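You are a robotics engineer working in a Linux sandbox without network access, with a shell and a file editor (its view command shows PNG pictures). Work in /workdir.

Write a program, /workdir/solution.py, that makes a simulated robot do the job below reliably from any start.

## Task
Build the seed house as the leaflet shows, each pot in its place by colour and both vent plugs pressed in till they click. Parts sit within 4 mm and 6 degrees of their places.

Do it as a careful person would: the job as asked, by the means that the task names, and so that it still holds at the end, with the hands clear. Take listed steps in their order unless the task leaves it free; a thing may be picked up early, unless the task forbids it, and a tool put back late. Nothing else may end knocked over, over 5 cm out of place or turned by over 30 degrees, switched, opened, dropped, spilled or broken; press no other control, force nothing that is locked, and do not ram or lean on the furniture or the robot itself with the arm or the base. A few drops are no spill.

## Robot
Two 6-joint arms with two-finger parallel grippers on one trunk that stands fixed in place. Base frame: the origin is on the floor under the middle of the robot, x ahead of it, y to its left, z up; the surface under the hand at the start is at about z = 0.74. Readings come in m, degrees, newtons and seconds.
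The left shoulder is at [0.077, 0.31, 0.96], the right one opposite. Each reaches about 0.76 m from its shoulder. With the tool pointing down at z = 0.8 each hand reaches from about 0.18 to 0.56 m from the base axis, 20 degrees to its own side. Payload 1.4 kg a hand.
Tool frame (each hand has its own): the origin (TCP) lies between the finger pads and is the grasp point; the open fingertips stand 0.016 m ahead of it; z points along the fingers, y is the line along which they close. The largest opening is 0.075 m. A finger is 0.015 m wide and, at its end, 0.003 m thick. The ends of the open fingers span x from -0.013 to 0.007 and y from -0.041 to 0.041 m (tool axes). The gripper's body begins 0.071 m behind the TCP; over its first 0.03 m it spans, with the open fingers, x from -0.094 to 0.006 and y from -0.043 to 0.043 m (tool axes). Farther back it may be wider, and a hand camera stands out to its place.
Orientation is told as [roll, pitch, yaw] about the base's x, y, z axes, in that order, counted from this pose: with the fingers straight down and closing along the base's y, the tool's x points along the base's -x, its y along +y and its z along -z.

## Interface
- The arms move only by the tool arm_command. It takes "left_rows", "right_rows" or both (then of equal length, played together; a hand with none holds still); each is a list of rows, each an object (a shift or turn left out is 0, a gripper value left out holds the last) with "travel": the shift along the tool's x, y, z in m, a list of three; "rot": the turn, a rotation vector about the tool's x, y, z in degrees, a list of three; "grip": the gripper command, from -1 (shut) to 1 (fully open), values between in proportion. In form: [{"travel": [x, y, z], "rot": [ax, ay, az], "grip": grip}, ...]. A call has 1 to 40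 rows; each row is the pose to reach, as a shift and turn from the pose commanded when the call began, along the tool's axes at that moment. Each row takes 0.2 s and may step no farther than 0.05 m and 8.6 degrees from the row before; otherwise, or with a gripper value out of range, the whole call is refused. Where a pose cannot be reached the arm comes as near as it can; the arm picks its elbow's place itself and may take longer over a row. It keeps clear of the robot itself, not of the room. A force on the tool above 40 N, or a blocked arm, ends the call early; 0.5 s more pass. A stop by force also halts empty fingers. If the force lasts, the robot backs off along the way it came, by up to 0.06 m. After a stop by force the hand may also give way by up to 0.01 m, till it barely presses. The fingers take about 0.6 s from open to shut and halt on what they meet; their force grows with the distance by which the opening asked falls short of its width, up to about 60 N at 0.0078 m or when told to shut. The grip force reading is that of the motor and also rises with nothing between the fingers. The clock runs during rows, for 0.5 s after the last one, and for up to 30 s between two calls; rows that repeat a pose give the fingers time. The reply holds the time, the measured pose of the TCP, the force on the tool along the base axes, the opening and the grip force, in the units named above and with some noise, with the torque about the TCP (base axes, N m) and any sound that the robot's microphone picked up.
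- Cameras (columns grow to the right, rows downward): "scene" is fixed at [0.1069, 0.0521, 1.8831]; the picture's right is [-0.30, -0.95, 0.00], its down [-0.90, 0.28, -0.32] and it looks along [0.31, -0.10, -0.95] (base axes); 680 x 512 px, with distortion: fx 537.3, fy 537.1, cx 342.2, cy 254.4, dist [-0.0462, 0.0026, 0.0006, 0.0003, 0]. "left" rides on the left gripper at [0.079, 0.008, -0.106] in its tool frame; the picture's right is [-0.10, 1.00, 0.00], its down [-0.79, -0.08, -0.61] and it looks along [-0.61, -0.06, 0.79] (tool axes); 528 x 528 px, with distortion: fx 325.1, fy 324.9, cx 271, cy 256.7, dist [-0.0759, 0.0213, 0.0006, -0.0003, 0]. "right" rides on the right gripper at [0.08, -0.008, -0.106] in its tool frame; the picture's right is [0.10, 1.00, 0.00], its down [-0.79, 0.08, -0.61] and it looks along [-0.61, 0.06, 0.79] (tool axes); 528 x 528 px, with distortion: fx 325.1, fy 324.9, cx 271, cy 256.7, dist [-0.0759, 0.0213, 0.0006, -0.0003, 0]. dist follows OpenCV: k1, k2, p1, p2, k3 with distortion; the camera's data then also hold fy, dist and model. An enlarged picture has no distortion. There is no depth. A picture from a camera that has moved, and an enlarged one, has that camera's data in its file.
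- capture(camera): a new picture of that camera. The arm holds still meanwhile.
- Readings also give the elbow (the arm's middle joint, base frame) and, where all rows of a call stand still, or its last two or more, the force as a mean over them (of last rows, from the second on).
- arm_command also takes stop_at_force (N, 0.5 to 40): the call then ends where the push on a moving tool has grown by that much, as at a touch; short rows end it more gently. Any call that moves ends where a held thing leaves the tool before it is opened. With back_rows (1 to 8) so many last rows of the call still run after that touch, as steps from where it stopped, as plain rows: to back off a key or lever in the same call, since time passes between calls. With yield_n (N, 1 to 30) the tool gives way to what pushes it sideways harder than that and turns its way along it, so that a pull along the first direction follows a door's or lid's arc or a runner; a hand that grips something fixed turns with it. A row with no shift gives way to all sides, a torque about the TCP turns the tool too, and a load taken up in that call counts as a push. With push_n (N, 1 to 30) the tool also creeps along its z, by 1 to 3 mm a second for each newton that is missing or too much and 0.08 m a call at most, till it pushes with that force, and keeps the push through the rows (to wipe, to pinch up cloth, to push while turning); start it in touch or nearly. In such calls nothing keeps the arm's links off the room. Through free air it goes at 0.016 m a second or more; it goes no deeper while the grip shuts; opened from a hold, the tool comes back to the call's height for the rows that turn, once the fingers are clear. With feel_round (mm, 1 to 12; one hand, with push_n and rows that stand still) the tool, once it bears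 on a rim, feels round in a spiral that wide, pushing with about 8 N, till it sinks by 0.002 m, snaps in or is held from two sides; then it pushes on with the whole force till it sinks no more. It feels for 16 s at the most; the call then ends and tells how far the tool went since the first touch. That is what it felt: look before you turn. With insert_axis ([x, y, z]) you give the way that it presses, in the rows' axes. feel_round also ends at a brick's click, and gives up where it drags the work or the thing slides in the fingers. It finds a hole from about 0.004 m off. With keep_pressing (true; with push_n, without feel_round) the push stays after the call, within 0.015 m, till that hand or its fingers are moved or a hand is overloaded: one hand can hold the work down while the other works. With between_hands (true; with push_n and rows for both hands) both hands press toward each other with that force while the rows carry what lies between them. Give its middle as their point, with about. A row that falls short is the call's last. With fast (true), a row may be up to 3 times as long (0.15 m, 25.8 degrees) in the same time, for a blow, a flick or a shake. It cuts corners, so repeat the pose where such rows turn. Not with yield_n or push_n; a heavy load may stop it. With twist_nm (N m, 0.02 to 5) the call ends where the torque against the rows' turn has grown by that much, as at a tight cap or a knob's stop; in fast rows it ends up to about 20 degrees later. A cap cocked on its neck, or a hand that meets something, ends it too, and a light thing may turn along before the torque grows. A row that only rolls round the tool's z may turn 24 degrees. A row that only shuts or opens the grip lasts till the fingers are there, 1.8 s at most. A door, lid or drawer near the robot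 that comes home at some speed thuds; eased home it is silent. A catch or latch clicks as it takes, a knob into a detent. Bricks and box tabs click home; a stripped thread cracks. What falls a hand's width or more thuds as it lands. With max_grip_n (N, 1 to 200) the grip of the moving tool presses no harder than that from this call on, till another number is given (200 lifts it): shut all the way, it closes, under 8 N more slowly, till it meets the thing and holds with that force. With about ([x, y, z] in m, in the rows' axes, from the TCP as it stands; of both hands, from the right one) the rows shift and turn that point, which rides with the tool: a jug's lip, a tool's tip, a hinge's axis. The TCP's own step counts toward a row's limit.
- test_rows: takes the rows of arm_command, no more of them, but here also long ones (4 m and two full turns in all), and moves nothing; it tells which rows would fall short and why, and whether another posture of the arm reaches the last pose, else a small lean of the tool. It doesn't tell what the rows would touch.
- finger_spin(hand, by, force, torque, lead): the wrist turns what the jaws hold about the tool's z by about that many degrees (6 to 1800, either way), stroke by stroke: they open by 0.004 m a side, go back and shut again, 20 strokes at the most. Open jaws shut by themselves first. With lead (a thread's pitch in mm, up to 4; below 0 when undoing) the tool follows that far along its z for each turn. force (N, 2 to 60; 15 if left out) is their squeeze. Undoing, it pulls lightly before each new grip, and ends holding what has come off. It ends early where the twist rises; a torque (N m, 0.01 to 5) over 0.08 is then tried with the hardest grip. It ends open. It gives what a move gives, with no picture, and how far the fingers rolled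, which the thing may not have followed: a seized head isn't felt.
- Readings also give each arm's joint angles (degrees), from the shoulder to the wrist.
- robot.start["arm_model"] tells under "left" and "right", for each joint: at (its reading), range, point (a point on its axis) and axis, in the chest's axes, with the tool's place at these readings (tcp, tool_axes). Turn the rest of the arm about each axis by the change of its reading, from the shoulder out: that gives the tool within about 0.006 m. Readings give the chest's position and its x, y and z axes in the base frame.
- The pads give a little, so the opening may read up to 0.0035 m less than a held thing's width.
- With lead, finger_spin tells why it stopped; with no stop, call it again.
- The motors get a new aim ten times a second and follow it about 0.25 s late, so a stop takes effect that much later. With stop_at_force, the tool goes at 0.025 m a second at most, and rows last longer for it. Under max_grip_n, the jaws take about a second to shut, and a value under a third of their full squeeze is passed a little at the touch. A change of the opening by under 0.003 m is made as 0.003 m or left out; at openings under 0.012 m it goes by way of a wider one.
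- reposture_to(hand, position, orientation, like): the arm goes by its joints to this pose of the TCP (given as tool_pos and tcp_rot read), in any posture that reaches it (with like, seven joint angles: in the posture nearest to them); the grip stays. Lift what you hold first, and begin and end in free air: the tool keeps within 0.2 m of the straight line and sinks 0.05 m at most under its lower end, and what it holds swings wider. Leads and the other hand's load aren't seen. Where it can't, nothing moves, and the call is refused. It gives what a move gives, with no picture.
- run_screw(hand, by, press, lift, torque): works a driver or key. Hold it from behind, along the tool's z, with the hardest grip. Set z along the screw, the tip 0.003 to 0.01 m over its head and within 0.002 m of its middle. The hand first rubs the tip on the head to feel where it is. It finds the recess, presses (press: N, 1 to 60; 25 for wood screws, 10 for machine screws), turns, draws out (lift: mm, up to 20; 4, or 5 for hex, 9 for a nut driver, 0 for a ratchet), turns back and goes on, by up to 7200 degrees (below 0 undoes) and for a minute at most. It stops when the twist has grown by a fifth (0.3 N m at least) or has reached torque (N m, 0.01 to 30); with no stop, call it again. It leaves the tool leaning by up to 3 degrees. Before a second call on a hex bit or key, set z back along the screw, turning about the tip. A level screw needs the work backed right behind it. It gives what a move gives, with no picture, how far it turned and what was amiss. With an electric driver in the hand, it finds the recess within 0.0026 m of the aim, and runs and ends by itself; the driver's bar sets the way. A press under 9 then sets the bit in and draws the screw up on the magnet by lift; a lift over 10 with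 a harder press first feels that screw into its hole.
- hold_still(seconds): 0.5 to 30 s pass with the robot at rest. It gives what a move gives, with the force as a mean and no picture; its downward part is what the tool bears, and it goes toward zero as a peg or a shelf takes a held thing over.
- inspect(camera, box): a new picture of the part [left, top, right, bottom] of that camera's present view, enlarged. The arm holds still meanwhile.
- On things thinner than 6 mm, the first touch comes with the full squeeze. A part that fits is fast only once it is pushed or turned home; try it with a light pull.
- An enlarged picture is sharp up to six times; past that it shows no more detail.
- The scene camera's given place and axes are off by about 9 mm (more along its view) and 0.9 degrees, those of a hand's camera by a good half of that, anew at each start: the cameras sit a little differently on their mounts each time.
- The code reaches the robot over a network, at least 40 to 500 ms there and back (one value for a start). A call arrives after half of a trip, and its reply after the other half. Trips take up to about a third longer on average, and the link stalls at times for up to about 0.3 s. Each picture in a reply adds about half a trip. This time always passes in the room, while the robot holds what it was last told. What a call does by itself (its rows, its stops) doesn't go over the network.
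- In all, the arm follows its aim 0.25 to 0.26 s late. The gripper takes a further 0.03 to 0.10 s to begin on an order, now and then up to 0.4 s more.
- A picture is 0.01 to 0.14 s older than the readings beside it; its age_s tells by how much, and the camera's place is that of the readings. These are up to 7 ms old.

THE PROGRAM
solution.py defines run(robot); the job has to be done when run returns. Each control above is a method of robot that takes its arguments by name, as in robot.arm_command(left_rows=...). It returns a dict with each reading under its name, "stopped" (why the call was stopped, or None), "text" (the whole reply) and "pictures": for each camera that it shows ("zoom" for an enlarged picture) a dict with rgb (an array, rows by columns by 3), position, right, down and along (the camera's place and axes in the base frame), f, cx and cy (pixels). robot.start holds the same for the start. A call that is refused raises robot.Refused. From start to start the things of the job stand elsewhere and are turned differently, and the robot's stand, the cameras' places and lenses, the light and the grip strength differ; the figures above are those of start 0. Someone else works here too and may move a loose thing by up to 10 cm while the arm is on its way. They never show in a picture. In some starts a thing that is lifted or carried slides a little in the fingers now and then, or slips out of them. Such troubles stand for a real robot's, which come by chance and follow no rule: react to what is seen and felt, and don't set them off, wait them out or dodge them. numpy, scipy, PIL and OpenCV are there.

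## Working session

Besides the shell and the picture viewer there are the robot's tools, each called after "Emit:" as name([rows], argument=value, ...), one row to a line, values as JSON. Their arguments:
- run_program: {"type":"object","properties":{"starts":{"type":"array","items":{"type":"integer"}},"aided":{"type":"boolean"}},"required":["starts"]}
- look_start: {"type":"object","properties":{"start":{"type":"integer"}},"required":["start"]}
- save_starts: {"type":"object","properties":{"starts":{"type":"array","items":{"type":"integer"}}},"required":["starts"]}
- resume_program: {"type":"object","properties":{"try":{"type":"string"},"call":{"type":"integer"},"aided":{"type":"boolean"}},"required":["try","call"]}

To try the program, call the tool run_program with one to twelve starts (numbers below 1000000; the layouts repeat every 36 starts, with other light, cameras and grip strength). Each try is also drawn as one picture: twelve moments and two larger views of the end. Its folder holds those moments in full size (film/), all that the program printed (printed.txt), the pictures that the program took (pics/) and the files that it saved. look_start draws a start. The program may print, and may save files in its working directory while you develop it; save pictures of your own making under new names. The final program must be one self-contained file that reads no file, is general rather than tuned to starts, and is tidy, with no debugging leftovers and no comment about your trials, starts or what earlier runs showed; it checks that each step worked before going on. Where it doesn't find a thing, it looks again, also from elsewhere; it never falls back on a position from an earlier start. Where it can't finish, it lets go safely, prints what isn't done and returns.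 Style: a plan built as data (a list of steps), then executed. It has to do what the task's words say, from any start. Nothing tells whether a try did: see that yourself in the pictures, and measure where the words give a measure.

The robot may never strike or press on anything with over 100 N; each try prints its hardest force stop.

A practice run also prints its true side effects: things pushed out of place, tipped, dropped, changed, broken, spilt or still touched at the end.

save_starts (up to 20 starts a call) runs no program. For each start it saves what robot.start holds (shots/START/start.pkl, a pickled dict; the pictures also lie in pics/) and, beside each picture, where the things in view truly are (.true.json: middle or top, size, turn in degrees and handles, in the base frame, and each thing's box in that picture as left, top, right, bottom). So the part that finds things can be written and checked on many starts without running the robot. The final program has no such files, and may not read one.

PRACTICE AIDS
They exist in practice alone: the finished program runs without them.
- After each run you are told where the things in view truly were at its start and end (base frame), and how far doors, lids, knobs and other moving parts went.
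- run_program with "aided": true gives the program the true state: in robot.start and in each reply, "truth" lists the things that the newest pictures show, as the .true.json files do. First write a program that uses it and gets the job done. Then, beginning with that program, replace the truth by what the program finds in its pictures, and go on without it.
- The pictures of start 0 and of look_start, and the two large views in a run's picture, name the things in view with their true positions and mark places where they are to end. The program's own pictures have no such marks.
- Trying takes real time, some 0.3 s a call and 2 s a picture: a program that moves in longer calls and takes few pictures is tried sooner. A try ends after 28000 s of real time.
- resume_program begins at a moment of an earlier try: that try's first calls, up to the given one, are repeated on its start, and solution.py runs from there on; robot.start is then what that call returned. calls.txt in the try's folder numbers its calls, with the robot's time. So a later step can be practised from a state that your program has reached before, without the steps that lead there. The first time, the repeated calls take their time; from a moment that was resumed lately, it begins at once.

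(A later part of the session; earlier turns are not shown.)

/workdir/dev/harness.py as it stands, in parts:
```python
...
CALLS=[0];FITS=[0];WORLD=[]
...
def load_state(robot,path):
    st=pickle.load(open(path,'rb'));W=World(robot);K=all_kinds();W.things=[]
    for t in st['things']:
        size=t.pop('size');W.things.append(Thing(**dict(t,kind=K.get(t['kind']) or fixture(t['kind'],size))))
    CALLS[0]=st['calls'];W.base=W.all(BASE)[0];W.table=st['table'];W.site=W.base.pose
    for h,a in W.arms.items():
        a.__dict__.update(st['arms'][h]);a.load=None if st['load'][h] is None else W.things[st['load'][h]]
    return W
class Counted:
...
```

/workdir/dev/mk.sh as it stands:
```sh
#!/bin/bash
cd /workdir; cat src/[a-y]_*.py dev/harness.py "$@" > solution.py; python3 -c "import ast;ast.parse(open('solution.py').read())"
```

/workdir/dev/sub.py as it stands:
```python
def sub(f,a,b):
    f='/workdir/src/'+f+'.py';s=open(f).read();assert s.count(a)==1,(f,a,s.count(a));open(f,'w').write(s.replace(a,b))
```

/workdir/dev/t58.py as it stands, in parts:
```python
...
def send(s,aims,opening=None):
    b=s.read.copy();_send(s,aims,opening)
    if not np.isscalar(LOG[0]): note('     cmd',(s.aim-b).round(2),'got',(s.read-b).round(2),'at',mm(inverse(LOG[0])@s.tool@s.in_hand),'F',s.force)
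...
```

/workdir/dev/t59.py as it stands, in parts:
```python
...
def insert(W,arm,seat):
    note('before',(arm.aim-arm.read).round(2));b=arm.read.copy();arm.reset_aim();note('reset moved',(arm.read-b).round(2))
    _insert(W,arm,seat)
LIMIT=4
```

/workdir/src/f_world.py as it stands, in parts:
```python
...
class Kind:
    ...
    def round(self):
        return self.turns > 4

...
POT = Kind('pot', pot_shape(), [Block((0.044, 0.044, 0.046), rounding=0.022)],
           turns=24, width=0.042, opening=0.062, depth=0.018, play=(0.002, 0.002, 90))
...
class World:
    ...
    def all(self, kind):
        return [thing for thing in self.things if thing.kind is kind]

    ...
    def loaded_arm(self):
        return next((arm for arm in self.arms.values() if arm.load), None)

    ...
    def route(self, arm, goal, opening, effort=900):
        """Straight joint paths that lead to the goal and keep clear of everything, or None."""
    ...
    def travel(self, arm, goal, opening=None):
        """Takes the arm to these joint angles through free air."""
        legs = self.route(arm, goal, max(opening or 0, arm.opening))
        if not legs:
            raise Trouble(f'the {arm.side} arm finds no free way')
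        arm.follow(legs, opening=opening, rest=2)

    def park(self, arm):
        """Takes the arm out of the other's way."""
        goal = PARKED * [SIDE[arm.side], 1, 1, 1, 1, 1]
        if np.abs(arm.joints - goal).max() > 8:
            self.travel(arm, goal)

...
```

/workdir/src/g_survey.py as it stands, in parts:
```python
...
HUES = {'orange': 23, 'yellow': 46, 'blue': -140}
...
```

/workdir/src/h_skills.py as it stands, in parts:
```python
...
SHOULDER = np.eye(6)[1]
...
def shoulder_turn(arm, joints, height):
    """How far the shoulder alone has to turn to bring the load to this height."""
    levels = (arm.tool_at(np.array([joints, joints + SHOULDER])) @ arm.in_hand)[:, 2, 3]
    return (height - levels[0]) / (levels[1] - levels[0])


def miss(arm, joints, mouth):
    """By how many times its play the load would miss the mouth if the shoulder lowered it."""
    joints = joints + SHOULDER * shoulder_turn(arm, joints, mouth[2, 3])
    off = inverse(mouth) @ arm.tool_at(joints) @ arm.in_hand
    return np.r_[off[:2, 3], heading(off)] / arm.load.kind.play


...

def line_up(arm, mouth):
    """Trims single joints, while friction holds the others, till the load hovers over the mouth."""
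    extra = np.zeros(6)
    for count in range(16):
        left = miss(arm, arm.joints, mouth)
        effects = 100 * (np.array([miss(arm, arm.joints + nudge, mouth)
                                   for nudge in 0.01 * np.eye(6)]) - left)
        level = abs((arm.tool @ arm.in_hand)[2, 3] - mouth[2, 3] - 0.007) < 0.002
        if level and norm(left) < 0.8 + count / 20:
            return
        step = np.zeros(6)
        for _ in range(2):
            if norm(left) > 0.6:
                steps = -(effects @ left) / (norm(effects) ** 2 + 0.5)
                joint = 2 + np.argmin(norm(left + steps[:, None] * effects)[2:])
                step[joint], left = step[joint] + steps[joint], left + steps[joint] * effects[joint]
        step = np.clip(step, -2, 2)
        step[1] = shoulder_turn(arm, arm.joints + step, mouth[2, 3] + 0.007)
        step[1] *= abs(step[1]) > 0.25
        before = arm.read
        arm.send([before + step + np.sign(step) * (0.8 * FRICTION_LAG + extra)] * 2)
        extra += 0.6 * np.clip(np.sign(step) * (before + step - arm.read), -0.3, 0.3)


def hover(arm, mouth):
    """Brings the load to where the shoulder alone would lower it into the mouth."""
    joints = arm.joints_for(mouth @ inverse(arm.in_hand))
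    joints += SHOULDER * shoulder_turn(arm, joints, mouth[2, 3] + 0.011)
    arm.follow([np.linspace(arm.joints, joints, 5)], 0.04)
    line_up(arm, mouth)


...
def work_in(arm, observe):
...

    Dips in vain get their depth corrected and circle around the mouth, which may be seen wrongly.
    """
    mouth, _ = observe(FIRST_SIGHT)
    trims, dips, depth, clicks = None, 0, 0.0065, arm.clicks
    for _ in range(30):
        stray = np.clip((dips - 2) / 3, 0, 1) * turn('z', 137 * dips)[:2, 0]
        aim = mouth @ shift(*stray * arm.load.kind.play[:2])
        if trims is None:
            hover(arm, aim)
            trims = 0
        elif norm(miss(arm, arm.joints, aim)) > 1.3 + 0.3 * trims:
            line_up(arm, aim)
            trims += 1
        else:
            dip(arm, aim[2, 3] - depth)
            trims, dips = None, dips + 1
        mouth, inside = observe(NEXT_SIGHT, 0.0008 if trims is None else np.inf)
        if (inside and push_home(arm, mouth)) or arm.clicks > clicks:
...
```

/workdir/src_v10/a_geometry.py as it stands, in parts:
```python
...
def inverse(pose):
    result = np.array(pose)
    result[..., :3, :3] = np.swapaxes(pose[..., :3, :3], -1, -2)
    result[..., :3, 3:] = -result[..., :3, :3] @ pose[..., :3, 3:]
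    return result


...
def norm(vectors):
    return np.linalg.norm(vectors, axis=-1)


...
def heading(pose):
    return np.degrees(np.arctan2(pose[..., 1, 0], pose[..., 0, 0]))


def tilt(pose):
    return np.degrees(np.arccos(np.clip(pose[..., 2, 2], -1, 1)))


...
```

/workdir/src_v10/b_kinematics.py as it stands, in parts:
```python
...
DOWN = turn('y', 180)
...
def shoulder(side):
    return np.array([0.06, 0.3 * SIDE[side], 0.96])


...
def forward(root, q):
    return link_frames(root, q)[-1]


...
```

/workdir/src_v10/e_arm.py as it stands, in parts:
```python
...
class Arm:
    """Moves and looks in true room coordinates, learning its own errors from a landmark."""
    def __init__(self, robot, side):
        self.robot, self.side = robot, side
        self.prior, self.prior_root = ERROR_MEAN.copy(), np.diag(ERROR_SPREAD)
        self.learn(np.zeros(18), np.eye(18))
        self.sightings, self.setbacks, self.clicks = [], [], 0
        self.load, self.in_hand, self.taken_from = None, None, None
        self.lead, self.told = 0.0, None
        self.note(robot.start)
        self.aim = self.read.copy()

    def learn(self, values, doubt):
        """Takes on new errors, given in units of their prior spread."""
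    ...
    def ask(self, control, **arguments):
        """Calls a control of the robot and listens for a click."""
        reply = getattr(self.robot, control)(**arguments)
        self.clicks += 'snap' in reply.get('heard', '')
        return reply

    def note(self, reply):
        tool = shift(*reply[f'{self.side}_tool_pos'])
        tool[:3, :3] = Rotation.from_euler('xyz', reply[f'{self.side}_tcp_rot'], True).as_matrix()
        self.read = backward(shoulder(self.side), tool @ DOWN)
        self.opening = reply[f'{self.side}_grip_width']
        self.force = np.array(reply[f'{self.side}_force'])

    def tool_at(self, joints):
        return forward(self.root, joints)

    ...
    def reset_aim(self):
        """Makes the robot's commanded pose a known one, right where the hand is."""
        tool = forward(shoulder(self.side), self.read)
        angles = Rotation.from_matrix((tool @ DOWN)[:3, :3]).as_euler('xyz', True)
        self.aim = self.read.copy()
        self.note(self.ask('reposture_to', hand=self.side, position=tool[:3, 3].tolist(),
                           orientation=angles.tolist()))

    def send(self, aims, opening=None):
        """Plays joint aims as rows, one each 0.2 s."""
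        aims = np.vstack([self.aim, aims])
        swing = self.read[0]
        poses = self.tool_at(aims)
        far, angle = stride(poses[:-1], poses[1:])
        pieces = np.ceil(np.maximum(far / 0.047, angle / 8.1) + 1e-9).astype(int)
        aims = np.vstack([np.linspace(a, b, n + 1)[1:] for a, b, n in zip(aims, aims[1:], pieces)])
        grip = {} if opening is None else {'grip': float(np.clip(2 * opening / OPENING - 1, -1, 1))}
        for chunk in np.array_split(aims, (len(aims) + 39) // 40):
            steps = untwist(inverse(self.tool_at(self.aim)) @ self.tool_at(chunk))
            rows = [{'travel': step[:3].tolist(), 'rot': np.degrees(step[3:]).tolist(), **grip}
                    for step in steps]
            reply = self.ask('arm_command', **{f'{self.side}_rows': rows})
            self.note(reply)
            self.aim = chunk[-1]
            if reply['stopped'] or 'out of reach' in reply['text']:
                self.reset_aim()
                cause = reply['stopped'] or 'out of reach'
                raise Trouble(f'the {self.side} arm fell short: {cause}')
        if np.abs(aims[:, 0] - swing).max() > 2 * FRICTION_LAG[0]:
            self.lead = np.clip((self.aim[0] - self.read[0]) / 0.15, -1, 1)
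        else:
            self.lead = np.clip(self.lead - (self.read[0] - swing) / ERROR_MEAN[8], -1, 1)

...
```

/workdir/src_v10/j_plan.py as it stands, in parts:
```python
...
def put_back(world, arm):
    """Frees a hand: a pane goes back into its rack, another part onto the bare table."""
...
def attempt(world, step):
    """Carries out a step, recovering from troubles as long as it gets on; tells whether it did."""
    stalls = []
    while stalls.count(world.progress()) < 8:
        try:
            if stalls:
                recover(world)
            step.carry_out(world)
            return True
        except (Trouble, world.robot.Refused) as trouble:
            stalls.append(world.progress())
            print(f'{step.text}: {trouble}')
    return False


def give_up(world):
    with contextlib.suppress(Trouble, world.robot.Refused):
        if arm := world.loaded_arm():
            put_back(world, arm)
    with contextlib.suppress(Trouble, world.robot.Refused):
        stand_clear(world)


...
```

```bash
cd /workdir && cat > dev/t60.py <<'EOF'
def bias(a):
    c=a.aim.copy();L=[]
    for s in(1,-1):
        d=s*np.array([1,-1,-1,1,1,1.])
        a.send(list(np.linspace(a.aim,c+4*d,4))+list(np.linspace(c+4*d,c+.0*d,8))+[c]*2);L.append(a.aim-a.read)
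    note(a.side,c.round(),'lags',L[0],L[1],'bias',np.mean(L,0))
def run(robot):
    R=Counted(robot);R.start=robot.start|robot.hold_still(seconds=0.5)
    W=load_state(R,'/workdir/runs/057_start186/s624.pkl')
    for a in W.arms.values():
        W.park(a)
    for a in W.arms.values():
        bias(a);a.reset_aim();bias(a)
    a=W.arms['left']
    for k in range(3):
        for j in ([7,-40,153,44,-38,-51],[-3,34,100,42,-63,-38]):
            with contextlib.suppress(Trouble): W.travel(a,np.array(j,float)+[30,0,0,0,0,0]*(np.array(j)[1]>0))
        W.park(a);bias(a)
EOF
dev/mk.sh dev/full.py dev/t60.py; sed -n '/^class World/,$p' src/f_world.py
```

```text
class World:
    """What is known about the things on the table, and how to move the arms among them."""

    def __init__(self, robot):
        self.robot = robot
        self.arms = {side: Arm(robot, side) for side in SIDE}
        self.things = [Thing(fixture('platform', (0.286, 0.886, 0.088)), shift(0.025, 0, 0.8)),
                       Thing(fixture('mast', (0.08, 0.08, 0.7)), shift(-0.04, 0, 0.88))]
        self.things += [Thing(UNSEEN, standing(0.55, 0.1)), Thing(FAR_SIDE, standing(0.78, 0.1))]
        self.base, self.site, self.table = None, None, None
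        self.random = np.random.default_rng(0)

    def all(self, kind):
        return [thing for thing in self.things if thing.kind is kind]

    def with_only(self, things):
        """A world to plan in that has these things in it."""
        world = copy.copy(self)
        world.things = things
        return world

    def other(self, arm):
        return self.arms['left' if arm.side == 'right' else 'right']

    def loaded_arm(self):
        return next((arm for arm in self.arms.values() if arm.load), None)

    def progress(self):
        return sum(thing.built_in + thing.clicked for thing in self.things)

    def resting(self, but=()):
        held = [arm.load for arm in self.arms.values()]
        return [thing for thing in self.things if thing not in held and thing not in but]

    def carried_balls(self, arm):
        if arm.load is not None:
            balls = arm.load.kind.balls()
            return np.c_[apply(arm.in_hand, balls[:, :3]), balls[:, 3]]

    def gaps(self, arm, joints, opening, carried=None, but=()):
        """By joint angles, the arm's distances to the table, its own upper part and each thing."""
        middles, radii = arm_balls(arm, joints, opening, carried)
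        hand = np.flatnonzero(radii[:-14])
        folded = norm(middles[:, hand, None] - middles[:, None, -4:]) - radii[hand, None] - 0.058
        gaps = [(middles[..., 2] - radii).min(1) - TABLE, folded.min((1, 2))]
        for thing in self.resting(but):
            near = np.flatnonzero((thing.distance(middles[:, ::6]) - radii[::6]).min(1) < 0.11)
            gaps.append(np.full(len(joints), 0.06))
            gaps[-1][near] = (thing.distance(middles[near]) - radii).min(1)
        return np.minimum(gaps, 0.06)

    def clearance(self, arm, joints, opening, carried=None):
        return np.minimum(self.gaps(arm, joints, opening, carried).min(0),
                          self.arms_gap(arm, joints, self.other(arm).joints))

    def arms_gap(self, arm, joints, their_joints):
        """Distance to the other arm, less a margin for the fingers and for both arms' errors."""
        ours, radii = arm_balls(arm, joints, OPENING)
        theirs, sizes = arm_balls(self.other(arm), their_joints, OPENING)
        gaps = norm(ours[:, radii > 0, None] - theirs[sizes > 0]) - sizes[sizes > 0]
        return (gaps - radii[radii > 0, None]).min((1, 2)) - 0.035

    def route(self, arm, goal, opening, effort=900):
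        """Straight joint paths that lead to the goal and keep clear of everything, or None."""
        start, carried = arm.joints, self.carried_balls(arm)
        ends = self.clearance(arm, np.array([start, goal]), opening, carried)

        def safe(first, second):
            path = joint_line(first, second)
            tips = arm.tool_at(path)[:, :3, 3]
            wanted = np.min([end + 0.15 * norm(tips - arm.tool_at(joints)[:3, 3]) - 0.003
                             for end, joints in zip(ends, (start, goal))], 0)
            return all((self.clearance(arm, path[offset::4], opening, carried)
                        > np.minimum(wanted, 0.022)[offset::4]).all()
                       for offset in range(min(4, len(path))))

        for corners in itertools.chain(simple_ways(arm, start, goal),
                                       grown_ways(arm, start, goal, safe, self.random, effort)):
            if all(map(safe, corners, corners[1:])):
                return list(map(joint_line, corners, corners[1:]))
        return None

    def travel(self, arm, goal, opening=None):
        """Takes the arm to these joint angles through free air."""
        legs = self.route(arm, goal, max(opening or 0, arm.opening))
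        if not legs:
            raise Trouble(f'the {arm.side} arm finds no free way')
        arm.follow(legs, opening=opening, rest=2)

    def park(self, arm):
        """Takes the arm out of the other's way."""
        goal = PARKED * [SIDE[arm.side], 1, 1, 1, 1, 1]
        if np.abs(arm.joints - goal).max() > 8:
            self.travel(arm, goal)

    def blinds(self, but):
        """Solids of all things but some."""
        return [solid for thing in self.things if thing not in but
                for solid in placed(thing.kind.shape.solids, thing.pose, 0.001)]

    def look(self, arm, close_ups=()):
        """A picture from the hand, followed by enlargements around groups of points."""
        pictures = [arm.look()]
        for points in close_ups:
            pixels = pictures[0].project(points)
            half = np.clip(np.ptp(pixels, axis=0).max() / 2 + 12, 48, 200)
            middle = np.clip((pixels.min(0) + pixels.max(0)) / 2, half, pictures[0].size - 1 - half)
            pictures.append(arm.look([*middle - half, *middle + half]))
        other = self.other(arm)
        for picture in pictures:
            picture.blinds += other.solids()
        for holder in (arm, other):
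            if holder.load:
                holder.load.pose = holder.tool @ holder.in_hand
        return pictures

    def measure(self, thing, pictures, doubt, tries=4):
        """Fits a thing where it is believed to be, allowing for the camera's own error."""
        carry = adjoint(inverse(thing.pose) @ pictures[0].pose)
        doubt = thing.kind.doubt(doubt + carry @ pictures[0].doubt @ carry.T)
        if thing is self.base:
            return self.measure_base(pictures, doubt)
        return fit_pose(pictures, thing.kind.shape, thing.pose, doubt, self.blinds([thing]), tries)

    def measure_base(self, pictures, doubt):
        """Seeks the base along with its pots, which hide much of it, and wider if it fits badly."""
        pose, group = self.base.pose, [self.base] + [pot for pot in self.all(POT) if pot.built_in]
        potted = joined([(part.kind.shape, inverse(pose) @ part.pose) for part in group])
        rough = fit_pose(pictures, potted, pose, doubt, self.blinds(group))
        if rough.agreement < 0.6:
            wide = fit_pose(pictures, potted, pose, doubt + spread(0.012, 0, 0, 0),
                            self.blinds(group))
            rough = wide if wide.agreement > rough.agreement + 0.05 else rough
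        fit = refine_pose(pictures, BASE.shape, rough.pose, pose, doubt, self.blinds([self.base]))
        fit.good &= rough.agreement > 0.45
        return fit

    def register(self, pictures, doubt):
        """Corrects the pictures' pose by the base, which is taken to be where it is believed."""
        fit = self.measure(self.base, pictures, doubt)
        if not fit.good:
            raise self.base.missing()
        carry = adjoint(inverse(pictures[0].pose) @ self.base.pose)
        doubt = carry @ np.linalg.inv(fit.information + 1e4 * np.eye(6)) @ carry.T
        for picture in pictures:
            picture.move(self.base.pose @ inverse(fit.pose))
            picture.doubt = doubt

    def move_house(self, pose):
        """Notes a new place of the base and of all that is built on it."""
        change = standing(*pose[:2, 3], heading(pose)) @ inverse(self.base.pose)
        for thing in self.things:
            if thing is self.base or thing.built_in:
                thing.pose = change @ thing.pose

    def viewpoints(self, arm, points, near, far):
        """Joint angles from which most points show above the fingers, and the share that does."""
        around, down, spin, sideways, upward, distance = self.random.uniform(
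            [0, 5, 0, -15, -30, near], [360, 70, 360, 15, -5, far], (20000, 6)).T
        cameras = (shift(*points.mean(0)) @ turn('z', around) @ turn('y', 180 + down)
                   @ shift(z=-distance) @ turn('z', spin) @ turn('x', upward) @ turn('y', sideways))
        local = apply(inverse(cameras), points)
        aside, below = np.abs(local[..., 0] / local[..., 2]), local[..., 1] / local[..., 2]
        framed = np.mean((aside < 0.68) & (below > -0.68) & (below < 0.5 * aside - 0.16), 1)
        joints = arm.joints_for(cameras @ inverse(arm.mount))
        usable = (framed > 0.6) & (joint_room(arm.readings_for(joints)) > 8)
        return joints[usable], framed[usable]

    def go_to_see(self, arm, points, but=(), liking=None, near=0.2, far=0.5, their_path=()):
        """Takes the hand's camera to where it sees the points well, clear of the other arm's path.

        The liking scores joint angles together with the directions in which they look.
        """
        joints, framed = self.viewpoints(arm, points, near, far)
        eyes = (arm.tool_at(joints) @ arm.mount)[:, :3, 3]
        towards = points.mean(0) - eyes
        score = 14 * framed - 10 * norm(towards) - np.abs(joints - arm.joints).max(1) / 100
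        score += liking(joints, unit(towards)) if liking else 0
        order = []
        for batch in np.array_split(np.argsort(-score), len(score) // 200 + 1):
            if len(order) < 60:
                batch = batch[self.clearance(arm, joints[batch], arm.opening) > 0.025]
                for theirs in their_path:
                    batch = batch[self.arms_gap(arm, joints[batch], theirs) > 0.02]
                order += list(batch)
        blinds = self.blinds(but) + self.other(arm).solids()
        order = sorted(order[:60],
                       key=lambda i: 8 * hidden(eyes[i], points, blinds).mean() - score[i])
        for index in order[:8]:
            legs = self.route(arm, joints[index], arm.opening, effort=150)
            if legs:
                return arm.follow(legs, rest=2)
        raise Trouble(f'the {arm.side} arm finds no place to look from')
```

Emit:
resume_program(try="057_start186", call=624)

```text
start 186: the program crashed; ended at 982 s after 13 calls; force stops 0; side effects: none; picture: runs/060_start186/film.png
truly, at the start (base frame, m): seed house base middle [0.446, -0.002, 0.754], turned -91.0 degrees; seedling pot middle [0.275, 0.147, 0.763], turned 137.0 degrees; seedling pot middle [0.471, 0.176, 0.763], turned -42.0 degrees; seedling pot middle [0.312, 0.266, 0.763], turned -175.0 degrees; seedling pot middle [0.493, 0.285, 0.763], turned 34.0 degrees; seedling pot middle [0.398, 0.288, 0.763], turned 96.0 degrees; seedling pot middle [0.35, 0.194, 0.763], turned 174.0 degrees; corner post middle [0.418, -0.385, 0.808], turned -74.0 degrees; corner post middle [0.468, -0.37, 0.808], turned -74.0 degrees; corner post middle [0.368, -0.4, 0.808], turned -74.0 degrees; corner post middle [0.319, -0.414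, 0.808], turned -74.0 degrees; long pane middle [0.481, -0.288, 0.796], turned 13.0 degrees; long pane middle [0.473, -0.253, 0.796], turned 13.0 degrees; short pane middle [0.465, -0.218, 0.796], turned 13.0 degrees; short pane middle [0.458, -0.183, 0.796], turned 13.0 degrees; seed house roof middle [0.394, 0.481, 0.758], turned -68.0 degrees
truly, at the end (base frame, m): seed house base middle [0.336, -0.018, 0.754], turned -90.0 degrees; seedling pot middle [0.304, -0.017, 0.773], turned 76.0 degrees; seedling pot middle [0.304, -0.081, 0.773], turned -166.0 degrees; seedling pot middle [0.305, 0.048, 0.773], turned 169.0 degrees; seedling pot middle [0.368, -0.081, 0.773], turned -27.0 degrees; seedling pot middle [0.369, 0.047, 0.773], turned 55.0 degrees; seedling pot middle [0.368, -0.017, 0.773], turned 113.0 degrees; corner post middle [0.411, -0.123, 0.808], turned -91.0 degrees; corner post middle [0.263, 0.088, 0.809], turned -1.0 degrees; corner post middle [0.261, -0.122, 0.808], turned -1.0 degrees; corner post middle [0.413, 0.087, 0.808], turned 0.0 degrees; long pane middle [0.412, -0.018, 0.818], turned 90.0 degrees; long pane middle [0.262, -0.017, 0.818], turned 90.0 degrees; short pane middle [0.338, 0.087, 0.818], turned -1.0 degrees; short pane middle [0.336, -0.123, 0.818], turned 0.0 degrees; seed house roof middle [0.336, -0.017, 0.881], turned 89.0 degrees
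Traceback (most recent call last):
  File "solution.py", line 2473, in run
    with contextlib.suppress(Trouble): W.travel(a,np.array(j,float)+[30,0,0,0,0,0]*(np.array(j)[1]>0))
                                                                    ~~~~~~~~~~~~~~^^~~~~~~~~~~~~~~~~~
TypeError: can't multiply sequence by non-int of type 'numpy.bool'
```

```bash
cd /workdir; grep -v "stops so far\| fit \|STATE" runs/060_start186/trace.txt | cut -c1-220
```

```text
 628 left [ 40.  -6. 109.  64.   0.   1.] lags [-0.31  0.34  0.48 -0.52 -0.96 -0.62] [-0.05 -0.72 -0.73  0.72  0.37  0.03] bias [-0.18 -0.19 -0.13  0.1  -0.3  -0.29]
 631 left [ 40.  -5. 109.  63.  -0.   1.] lags [-0.16  0.37  0.6  -0.67 -0.56 -0.15] [ 0.33 -0.55 -0.89  0.84  0.46  0.61] bias [ 0.09 -0.09 -0.14  0.09 -0.05  0.23]
 633 right [-40.  -4. 109.  63.  -2.  -5.] lags [ 0.03  0.52  0.45 -0.44 -0.64 -0.03] [ 0.39 -0.48 -0.71  0.53  0.33  0.64] bias [ 0.21  0.02 -0.13  0.04 -0.16  0.3 ]
 636 right [-40.  -4. 109.  62.  -2.  -6.] lags [-0.11  0.61  0.43 -0.51 -0.49 -0.32] [ 0.19 -0.59 -0.88  0.72  0.44  0.2 ] bias [ 0.04  0.01 -0.23  0.11 -0.02 -0.06]
```

```bash
cd /workdir && cat > dev/t60.py <<'EOF'
def bias(a,t=''):
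    c=a.aim.copy();L=[]
    for s in(1,-1):
        d=s*np.array([1,-1,-1,1,1,1.])
        a.send(list(np.linspace(a.aim,c+4*d,4))+list(np.linspace(c+4*d,c+.0*d,8))+[c]*2);L.append(a.aim-a.read)
    note(t,a.side,c.round(),'bias',np.mean(L,0))
def run(robot):
    R=Counted(robot);R.start=robot.start|robot.hold_still(seconds=0.5)
    W=load_state(R,'/workdir/runs/057_start186/s624.pkl')
    for a in W.arms.values():
        W.park(a)
    a=W.arms['left'];a.reset_aim();bias(a,'reset');c=a.joints
    for k in range(2):
        for _ in range(4):
            for j in ([-20,10,90,50,-40,-80],[10,10,80,70,50,60]): W.travel(a,np.array(j,float))
        W.travel(a,c);bias(a,'travels')
    a.reset_aim();bias(a,'reset');c=a.aim.copy()
    for k in range(2):
        for _ in range(40): a.send([c+W.random.normal(size=6)*.8]*2)
        a.send([c]*2);bias(a,'small')
EOF
dev/mk.sh dev/full.py dev/t60.py
```

```text
(no output)
```

Emit:
resume_program(try="057_start186", call=624)

```text
start 186: the program ran to its end; ended at 1198 s after 117 calls; force stops 0; side effects: none; picture: runs/061_start186/film.png
truly, at the start (base frame, m): seed house base middle [0.446, -0.002, 0.754], turned -91.0 degrees; seedling pot middle [0.275, 0.147, 0.763], turned 137.0 degrees; seedling pot middle [0.471, 0.176, 0.763], turned -42.0 degrees; seedling pot middle [0.312, 0.266, 0.763], turned -175.0 degrees; seedling pot middle [0.493, 0.285, 0.763], turned 34.0 degrees; seedling pot middle [0.398, 0.288, 0.763], turned 96.0 degrees; seedling pot middle [0.35, 0.194, 0.763], turned 174.0 degrees; corner post middle [0.418, -0.385, 0.808], turned -74.0 degrees; corner post middle [0.468, -0.37, 0.808], turned -74.0 degrees; corner post middle [0.368, -0.4, 0.808], turned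 -74.0 degrees; corner post middle [0.319, -0.414, 0.808], turned -74.0 degrees; long pane middle [0.481, -0.288, 0.796], turned 13.0 degrees; long pane middle [0.473, -0.253, 0.796], turned 13.0 degrees; short pane middle [0.465, -0.218, 0.796], turned 13.0 degrees; short pane middle [0.458, -0.183, 0.796], turned 13.0 degrees; seed house roof middle [0.394, 0.481, 0.758], turned -68.0 degrees
truly, at the end (base frame, m): seed house base middle [0.336, -0.018, 0.754], turned -90.0 degrees; seedling pot middle [0.304, -0.017, 0.773], turned 76.0 degrees; seedling pot middle [0.304, -0.081, 0.773], turned -166.0 degrees; seedling pot middle [0.305, 0.048, 0.773], turned 169.0 degrees; seedling pot middle [0.368, -0.081, 0.773], turned -27.0 degrees; seedling pot middle [0.369, 0.047, 0.773], turned 55.0 degrees; seedling pot middle [0.368, -0.017, 0.773], turned 113.0 degrees; corner post middle [0.411, -0.123, 0.808], turned -91.0 degrees; corner post middle [0.263, 0.088, 0.809], turned -1.0 degrees; corner post middle [0.261, -0.122, 0.808], turned -1.0 degrees; corner post middle [0.413, 0.087, 0.808], turned 0.0 degrees; long pane middle [0.412, -0.018, 0.818], turned 90.0 degrees; long pane middle [0.262, -0.017, 0.818], turned 90.0 degrees; short pane middle [0.338, 0.087, 0.818], turned -1.0 degrees; short pane middle [0.336, -0.123, 0.818], turned 0.0 degrees; seed house roof middle [0.336, -0.017, 0.881], turned 89.0 degrees
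```

```bash
cd /workdir; grep -v "stops so far\| fit \|STATE" runs/061_start186/trace.txt | cut -c1-220
```

```text
 629 reset left [ 40.  -5. 108.  64.  -0.   1.] bias [ 0.01 -0.16 -0.18  0.09  0.08  0.06]
 640 travels left [ 40.  -5. 109.  63.  -1.   1.] bias [ 0.13 -0.02 -0.2   0.03 -0.08  0.05]
 651 travels left [ 40.  -5. 109.  63.  -1.   1.] bias [-0.07 -0.19 -0.15 -0.    0.05 -0.1 ]
 654 reset left [ 40.  -5. 110.  62.  -2.   1.] bias [-0.01  0.07 -0.28  0.16 -0.04 -0.06]
 697 small left [ 40.  -5. 110.  62.  -2.   1.] bias [-0.07 -0.13  0.02 -0.09  0.13  0.08]
 740 small left [ 40.  -5. 110.  62.  -2.   1.] bias [ 0.06 -0.13  0.04 -0.1  -0.07 -0.14]
```

```bash
cd /workdir && cat > dev/tilts.py <<'EOF'
import glob,re,collections,sys,numpy as np
S=collections.defaultdict(list)
for d in sorted(glob.glob(f'runs/05[057]_*')):
    kind=None;last=None;pend=None
    for l in open(d+'/trace.txt'):
        if ' TAKE ' in l: kind=re.sub(r'(blue|orange|yellow) ','',l.split('TAKE ')[1].split(' left')[0].split(' right')[0])
        elif ' obs ' in l:
            v=np.array(l.split('[')[1].split(']')[0].split(),float);last=np.hypot(v[3],v[4])
            if pend is not None: S[kind].append((pend,' IN' in l));pend=None
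        elif ' dip ' in l: pend=last
for k,v in S.items():
    v=np.array(v);print(k,[(f'{a}-{b}',int(v[(v[:,0]>=a)&(v[:,0]<b),1].sum()),int(((v[:,0]>=a)&(v[:,0]<b)).sum())) for a,b in((0,1),(1,2),(2,3),(3,4),(4,6),(6,30))])
EOF
python3 dev/tilts.py; grep -v "stops so far\| fit \|STATE" runs/057_start187/trace.txt | sed -n '/STEP put the roof/,$p' | cut -c1-130 | tail -n 50
```

```text
pot [('0-1', 88, 90), ('1-2', 126, 128), ('2-3', 1, 1), ('3-4', 0, 0), ('4-6', 0, 0), ('6-30', 0, 0)]
post [('0-1', 56, 106), ('1-2', 84, 161), ('2-3', 9, 23), ('3-4', 0, 2), ('4-6', 0, 2), ('6-30', 0, 1)]
long pane [('0-1', 26, 31), ('1-2', 41, 46), ('2-3', 2, 4), ('3-4', 0, 0), ('4-6', 0, 0), ('6-30', 0, 0)]
short pane [('0-1', 20, 36), ('1-2', 45, 78), ('2-3', 4, 6), ('3-4', 0, 0), ('4-6', 0, 0), ('6-30', 0, 0)]
roof [('0-1', 13, 24), ('1-2', 16, 30), ('2-3', 5, 8), ('3-4', 0, 1), ('4-6', 0, 4), ('6-30', 0, 3)]
plug [('0-1', 34, 44), ('1-2', 28, 32), ('2-3', 2, 4), ('3-4', 3, 4), ('4-6', 0, 1), ('6-30', 1, 9)]
 406 STEP put the roof on cpu 117
 406 TAKE roof left cost 0.14 lean 35 [0.36 0.45] -> [ 0.43 -0.06  0.86]
 413   closed 0.0137 off [-1.7  0.   1.5  0.1  0.2  0.1]
 420    obs [-2.  -4.9 11.8 -1.4  2.   0.6] new [ 2.1 -0.6  0. ] miss [-3.  -6.5  1.2] 
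 439    obs [-0.4 -0.9 -4.6 -0.8  1.   0. ] new [-0.4  0.   0.8] miss [ 0.1 -0.2  0. ] 
 440    dip [-1.6  0.9  0.5]
 442    obs [ 0.  -0.5 -5.4 -0.8  1.   0. ] new [0.5 0.  0.3] miss [0.5 0.3 0. ] 
 459    obs [-0.8 -0.   4.7  0.   0.7  0.1] new [ 0.  -0.4 -0.8] miss [-1.2 -0.7  0.3] 
 466    obs [-0.3  0.8  6.1 -0.   0.7  0.1] new [0.  0.5 0.3] miss [-0.9 -0.   0.3] 
 467    dip [-4.1  1.9  0.4]
 469    obs [ 0.5  0.9 -6.3 -0.6  0.7 -0.1] new [ 0.4 -0.3  0.7] miss [ 1.1  1.8 -0.2] IN
 470    home True [ 1.3 -0.5  1.2 -0.1  0.  -0. ]
 470   let go [ 6.2 -4.4  0.6] [ 0.4 -1.1  1.5 -1.3 -0.5 -0.3]
 473   SEATED roof [ 1.2  0.5  0.1 -0.3  0.3  0.3]
 473 STEP set the plugs in the vents cpu 128
 473 TAKE plug left cost 0.33 lean 20 [0.49 0.27] -> [0.44 0.01 0.87]
 482   closed 0.0205 off [-0.7  0.  -0.5 -0.1  0.   0.1]
 488    obs [-1.5 -1.1 17.3 -0.1  0.6 -0.1] new [-0.  -0.  -0.2] miss [-4.3 -1.7 -0. ] 
 492    obs [ 0.9 -0.3  7.   0.5 -0.8 -1.1] new [0.  0.  0.1] miss [-0.3 -0.6 -0. ] 
 493    dip [-0.5  0.7  1.5]
 495    obs [ 0.2 -0.  -3.9  0.4  0.2 -1.2] new [-0.   0.1 -0.2] miss [ 0.9  0.1 -0. ] IN
 496    home True [ 0.8 -0.6  0.8  0.2 -0.2 -0.2]
 496   let go [ 2.8 -3.3  2.9] [ 0.4 -0.   0.7 -0.5 -0.4 -0.5]
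 500   SEATED plug [ 0.6  0.1  0.9  0.  -0.  -0. ]
 500 TAKE plug left cost 0.50 lean 50 [0.65 0.08] -> [ 0.43 -0.12  0.87]
 508   closed 0.0203 off [ 0.4 -0.2 -1.6 -0.   0.   0.1]
 514    obs [-2.9 -1.5 23.4  0.2  0.2 -0.6] new [-0.1  0.1 -0.2] miss [-6.  -0.9 -0. ] 
 519    obs [-0.6  0.4  6.7  0.8 -0.9 -1.1] new [-0.1  0.1  0. ] miss [-1.6  0.6 -0. ] 
 522    obs [ 0.6  0.4  7.6  0.7 -1.2 -1.1] new [-0.  0.  0.] miss [-0.5  0.7 -0. ] 
 523    dip [ 2.7 -1.5  1.4]
 525    obs [ 0.7 -0.  -4.2  0.9 -0.1 -1.1] new [ 0.  -0.1 -0. ] miss [ 1.4 -0.2 -0. ] IN
 526    home True [ 2.  -0.5  1.3 -0.3 -0.4  0.1]
 526   let go [ 3.1 -2.6  4.1] [ 0.2 -0.   0.8 -0.2  0.6 -0.2]
 530   SEATED plug [ 0.6  0.   1.4 -0.1 -0.  -0. ]
 530 STEP press the plugs till they click cpu 137
 545   ! arm_command None ['heard: snap']
 547   CLICK
 559   ! arm_command None ['heard: snap']
 561   CLICK
 561 STEP take the hands away cpu 138
 562 END cpu 138
```

```bash
cd /workdir && grep -n reposture -B1 -A1 runs/059_start186/calls.txt; cat > /tmp/e.py <<'EOF'
exec(open('/workdir/dev/sub.py').read())
sub('e_arm','''        """Makes the robot's commanded pose a known one, right where the hand is."""
        tool = forward(shoulder(self.side), self.read)
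        angles = Rotation.from_matrix((tool @ DOWN)[:3, :3]).as_euler('xyz', True)
        self.aim = self.read.copy()
        self.note(self.ask('reposture_to', hand=self.side, position=tool[:3, 3].tolist(),
                           orientation=angles.tolist()))
''','''        """Makes the robot's commanded pose a known one, right where the hand is.

        Rows only count from that pose, so that its reckoning drifts without this.
        """
        aim, tool = self.read, forward(shoulder(self.side), self.read)
        angles = Rotation.from_matrix((tool @ DOWN)[:3, :3]).as_euler('xyz', True)
        with contextlib.suppress(self.robot.Refused):
            self.note(self.ask('reposture_to', hand=self.side, position=tool[:3, 3].tolist(),
                               orientation=angles.tolist()))
            self.aim = aim
''')
sub('e_arm','''                self.reset_aim()
                cause''','''                self.aim = self.read
                self.reset_aim()
                cause''')
sub('f_world','''        legs = self.route(arm, goal, max(opening or 0, arm.opening))
''','''        arm.reset_aim()
        legs = self.route(arm, goal, max(opening or 0, arm.opening))
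''')
sub('h_skills','''def line_up(arm, mouth):''','''def leans(arm):
    """Whether trimming the wrist has tilted the load too far for it to enter."""
    return tilt(arm.tool @ arm.in_hand) > 4


def line_up(arm, mouth):''')
sub('h_skills','''        if level and norm(left) < 0.8 + count / 20:''','''        if (level and norm(left) < 0.8 + count / 20) or leans(arm):''')
sub('h_skills','''        if trims is None:
            hover(arm, aim)
''','''        if leans(arm):
            arm.reset_aim()
        if trims is None or leans(arm):
            hover(arm, aim)
''')
sub('j_plan','''        except (Trouble, world.robot.Refused) as trouble:
''','''        except Exception as trouble:  # whatever it was, the job must not end with a part in hand
''')
sub('j_plan','''def give_up(world):
    with contextlib.suppress(Trouble, world.robot.Refused):
        if arm := world.loaded_arm():
            put_back(world, arm)
    with contextlib.suppress(Trouble, world.robot.Refused):
''','''def give_up(world):
    with contextlib.suppress(Exception):
        if arm := world.loaded_arm():
            put_back(world, arm)
    with contextlib.suppress(Exception):
''')
EOF
python3 /tmp/e.py; grep -n "\.aim\b" src/*.py; cat dev/dryall.sh; cat dev/dry*.py | head -70
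```

```text
1:1 0.8 s reposture_to
2-2 0.9 s capture
3:3 2.0 s reposture_to
4-4 2.1 s capture
--
257-257 503.7 s arm_command
258:258 504.5 s reposture_to
259-259 505.6 s hold_still
--
634-634 959.3 s inspect
635:635 960.4 s reposture_to
636-636 966.4 s arm_command
--
660-660 992.7 s inspect
661:661 993.8 s reposture_to
662-662 998.7 s arm_command
src/e_arm.py:46:        self.aim = self.read.copy()
src/e_arm.py:163:            self.aim = aim
src/e_arm.py:167:        aims = np.vstack([self.aim, aims])
src/e_arm.py:175:            steps = untwist(inverse(self.tool_at(self.aim)) @ self.tool_at(chunk))
src/e_arm.py:180:            self.aim = chunk[-1]
src/e_arm.py:182:                self.aim = self.read
src/e_arm.py:187:            self.lead = np.clip((self.aim[0] - self.read[0]) / 0.15, -1, 1)
src/e_arm.py:204:        lead, aims = np.clip((self.aim - self.read) / FRICTION_LAG, -1, 1), []
src/e_arm.py:225:        self.send([self.aim] * 2, opening)
src/h_skills.py:374:    aim, touching, clicks, borne = arm.aim, arm.tool, arm.clicks, False
#!/bin/bash
cd /workdir; export OMP_NUM_THREADS=1 OPENBLAS_NUM_THREADS=1
echo "$@" | tr ' ' '\n' | timeout 560 xargs -P2 -n3 python3 dev/dry.py 2>&1 | sort -n | sed -E 's/ p[ol][LR]0\.[0-5]\/[0-9]+ / /g;s/ p[ol][LR]0\.[0-5]\/[0-9]+ / /g;s/ p[ol][LR]0\.[0-5]\/[0-9]+ / /g;s/\[0.[0-9]+,0.[0-9],0.[012]\]//g'
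exec(open('/workdir/dev/lib.py').read())
KN={v.name:v for v in list(globals().values()) if isinstance(v,Kind)}
class FakeRobot:
    def __init__(s,n): s.start=pickle.load(open(f'/workdir/shots/{n%36}/start.pkl','rb'))
def layout(s):
    W=World(FakeRobot(s));rng=np.random.default_rng(s)
    if s>=24:
        st=pickle.load(open(f'runs/032_start{s}/survey.pkl','rb'));T=[(t['kind'],t['pose']) for t in st['things'][2:]]
    else: T=pickle.load(open(f'dev/found{s}.pkl','rb'))
    W.things=W.things[:2]+[Thing(KN[n],p) for n,p in T];W.base=W.all(BASE)[0]
    for p,c in zip(W.all(POT),rng.permutation(2*list(HUES))): p.colour=str(c)
    points = np.vstack([apply(thing.pose, thing.kind.balls()[:, :3]) for thing in W.things if thing.kind in GROUPS and thing.kind is not LEAFLET])
    W.table = points[:, :2].min(0), points[:, :2].max(0)
    if s<24:
        E=pickle.load(open('dev/edges2.pkl','rb'));W.table[0][0]=E[s]
    else: W.table[0][0]=min(W.table[0][0],np.nanmin(pickle.load(open('dev/layouts.pkl','rb'))[s][1]))
    if s==12: W.things.remove(min(W.all(POT),key=lambda p:p.pose[1,3]));W.things.append(Thing(POT,standing(.3,.22),0,[c for c in HUES if sum(p.colour==c for p in W.all(POT))<2][0]))
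    return W
OUT=[]
def send(self,aims,opening=None):
    aims=np.array(aims);r=joint_room(aims).min()
    if r<0: OUT.append(f'LIMIT{r:.0f}')
    self.aim=aims[-1];self.read=aims[-1].copy();self.clicks+=1
    if opening is not None: self.opening=opening
    if self.load: self.load.pose=self.tool@self.in_hand
Arm.send=send;Arm.leading=lambda self,j:self.readings_for(j);Arm.holds=lambda self:True
World.look=lambda *a,**k:[None]
def see(*a): return 0
def see_load(*a): pass
def hue(*a): return 0
def name_colours(*a): pass
def seen_offset(world,eye,thing,seat): thing.pose=seat;return np.eye(4)
def work_in(arm,observe):
    m=raised(SEAT[0],arm.load.kind.depth);arm.slide_to(m@inverse(arm.in_hand));push_home(arm,m)
SEAT=[0];_insert=insert
def insert(world,arm,seat): SEAT[0]=seat;_insert(world,arm,seat)
_carry=carry
def carry(world,t,ins):
    if t.arm: OUT.append(f"{t.thing.kind.name[:2]}{t.arm.side[0].upper()}{t.cost:.1f}/{tilt(t.grip@DOWN)*np.sign(1e-9-t.grip[2,0]):.0f}")
    if len(OUT)>40: raise Trouble('loop')
    _carry(world,t,ins)
_sd=set_down
def set_down(*a): OUT[-1]+='>T';_sd(*a)
_sb=slide_base
def slide_base(world,arm,grip,path):
    OUT.append(f"BASE{arm.side[0].upper()}({path[0,0,3]:.2f},{path[0,1,3]:.2f},{heading(path[0]):.0f})>({path[-1,0,3]:.2f},{path[-1,1,3]:.2f},{heading(path[-1]):.0f})");_sb(world,arm,grip,path)
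_st=station
def station(world,eye,seat,points,but,liking):
    _st(world,eye,seat,points,but,liking);e=(eye.tool@eye.mount)[:3,3];d=points.mean(0)-e
    OUT[-1]+=f"[{norm(d):.2f},{abs(unit(d)@seat[:3,1]):.1f},{hidden(e,points,world.blinds([world.other(eye).load,*but])+world.other(eye).solids()).mean():.1f}]"
    L=apply(inverse(eye.tool@eye.mount),points);u,v=L[:,0]/L[:,2],L[:,1]/L[:,2];fr=((np.abs(u)<.68)&(v>-.68)&(v<.5*np.abs(u)-.16)).mean()
    if fr<1: OUT[-1]+=f'fr{fr:.2f}'

if __name__=='__main__':
  for s in map(int,sys.argv[1:]):
    W=layout(s);OUT.clear();t0=time.time()
    for step in PLAN[5:]:
        try: step.carry_out(W)
        except (Trouble,IndexError) as t:
            OUT.append(f'!!!{step.text[-12:]}: {t}')
            if not isinstance(t,IndexError): break
        if step is PLAN[5]: OUT.append('t%.0f'%(time.time()-t0))
    print(s,*OUT,'t%.0f'%(time.time()-t0),flush=True)
```

```bash
cd /workdir && cat > /tmp/e.py <<'EOF'
exec(open('/workdir/dev/sub.py').read())
sub('h_skills','''def miss(arm, joints, mouth):
    """By how many times its play the load would miss the mouth if the shoulder lowered it."""
    joints = joints + SHOULDER * shoulder_turn(arm, joints, mouth[2, 3])
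    off = inverse(mouth) @ arm.tool_at(joints) @ arm.in_hand
    return np.r_[off[:2, 3], heading(off)] / arm.load.kind.play
''','''def lowered(arm, joints, mouth):
    """The load's pose relative to the mouth if the shoulder alone lowered it there."""
    joints = joints + SHOULDER * shoulder_turn(arm, joints, mouth[2, 3])
    return inverse(mouth) @ arm.tool_at(joints) @ arm.in_hand


def miss(arm, joints, mouth):
    """By how many times its play the load would miss the mouth."""
    off = lowered(arm, joints, mouth)
    return np.r_[off[:2, 3], heading(off)] / arm.load.kind.play


def leans(arm, mouth):
    """Whether trimming the wrist has tilted the load too far for it to enter."""
    return tilt(lowered(arm, arm.joints, mouth)) > 4
''')
sub('h_skills','''def leans(arm):
    """Whether trimming the wrist has tilted the load too far for it to enter."""
    return tilt(arm.tool @ arm.in_hand) > 4


''','')
sub('h_skills','''or leans(arm):
            return''','''or leans(arm, mouth):
            return''')
sub('h_skills','''        if leans(arm):
            arm.reset_aim()
        if trims is None or leans(arm):
''','''        if leans(arm, aim):
            arm.reset_aim()
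            trims = None
        if trims is None:
''')
sub('j_plan','''        except Exception as trouble:  # whatever it was, the job must not end with a part in hand
''','''        except Exception as trouble:  # of any kind, so that no part is left in a hand
''')
EOF
python3 /tmp/e.py; sed -i 's/^Arm.send=send;/Arm.reset_aim=lambda s:None;Arm.send=send;/' dev/dry.py
cat > dev/t62.py <<'EOF'
_ra=Arm.reset_aim
def _reset(s):
    b=s.read.copy();old=s.aim;_ra(s);d=s.read-b
    if s.aim is old and CALLS[0]>4: note('  RESET REFUSED',b.round())
    if np.abs(d).max()>.45: note('  RESET moved',d.round(2),b.round())
Arm.reset_aim=_reset
_leans=leans
def leans(arm,m):
    r=_leans(arm,m)
    if r: note('   LEANS')
    return r
_nc=name_colours
def name_colours(W): _nc(W);note('  HUES',[(p.colour[0],round(p.hue)) for p in W.all(POT)])
_rec=recover
def recover(W):
    _rec(W)
EOF
dev/mk.sh dev/full.py dev/t62.py; timeout 200 dev/dryall.sh 2 6; sed -n '/^def work_in/,/^def seen_offset/p' src/h_skills.py
```

```text
2 poL0.0/0>T BASEL(0.49,0.03,87)>(0.35,0.04,80) t35 poL0.2/-10 poL0.2/-15 loR0.1/30 loR0.1/20 shR0.1/15 shL0.1/35 roL0.1/10fr0.88 t43
6 BASEL(0.44,0.01,90)>(0.35,-0.02,100) t23 poR0.0/10 loR0.2/35 loR0.1/15 shR0.1/30 shR0.0/15 roL0.1/15 t32
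def work_in(arm, observe):
    """Lines the load up and dips it till it is seen to enter, then lowers it into its seat.

    Dips in vain get their depth corrected and circle around the mouth, which may be seen wrongly.
    """
    mouth, _ = observe(FIRST_SIGHT)
    trims, dips, depth, clicks = None, 0, 0.0065, arm.clicks
    for _ in range(30):
        stray = np.clip((dips - 2) / 3, 0, 1) * turn('z', 137 * dips)[:2, 0]
        aim = mouth @ shift(*stray * arm.load.kind.play[:2])
        if leans(arm, aim):
            arm.reset_aim()
            trims = None
        if trims is None:
            hover(arm, aim)
            trims = 0
        elif norm(miss(arm, arm.joints, aim)) > 1.3 + 0.3 * trims:
            line_up(arm, aim)
            trims += 1
        else:
            dip(arm, aim[2, 3] - depth)
            trims, dips = None, dips + 1
        mouth, inside = observe(NEXT_SIGHT, 0.0008 if trims is None else np.inf)
        if (inside and push_home(arm, mouth)) or arm.clicks > clicks:
            return
        if trims is None:
            depth = np.clip(depth + 0.001 * np.sign(0.005 - sunk(arm.load, mouth)), 0.005, 0.0115)
        if inside:
            mouth, _ = observe(FIRST_SIGHT, -0.008)
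            arm.slide_to(raised(mouth, 0.012) @ inverse(arm.in_hand), 0.04)
            trims = None
    arm.slide_to(raised(arm.tool, 0.025))
    raise Trouble(f'the {arm.load} does not go in')


def seen_offset(world, eye, thing, seat):
```

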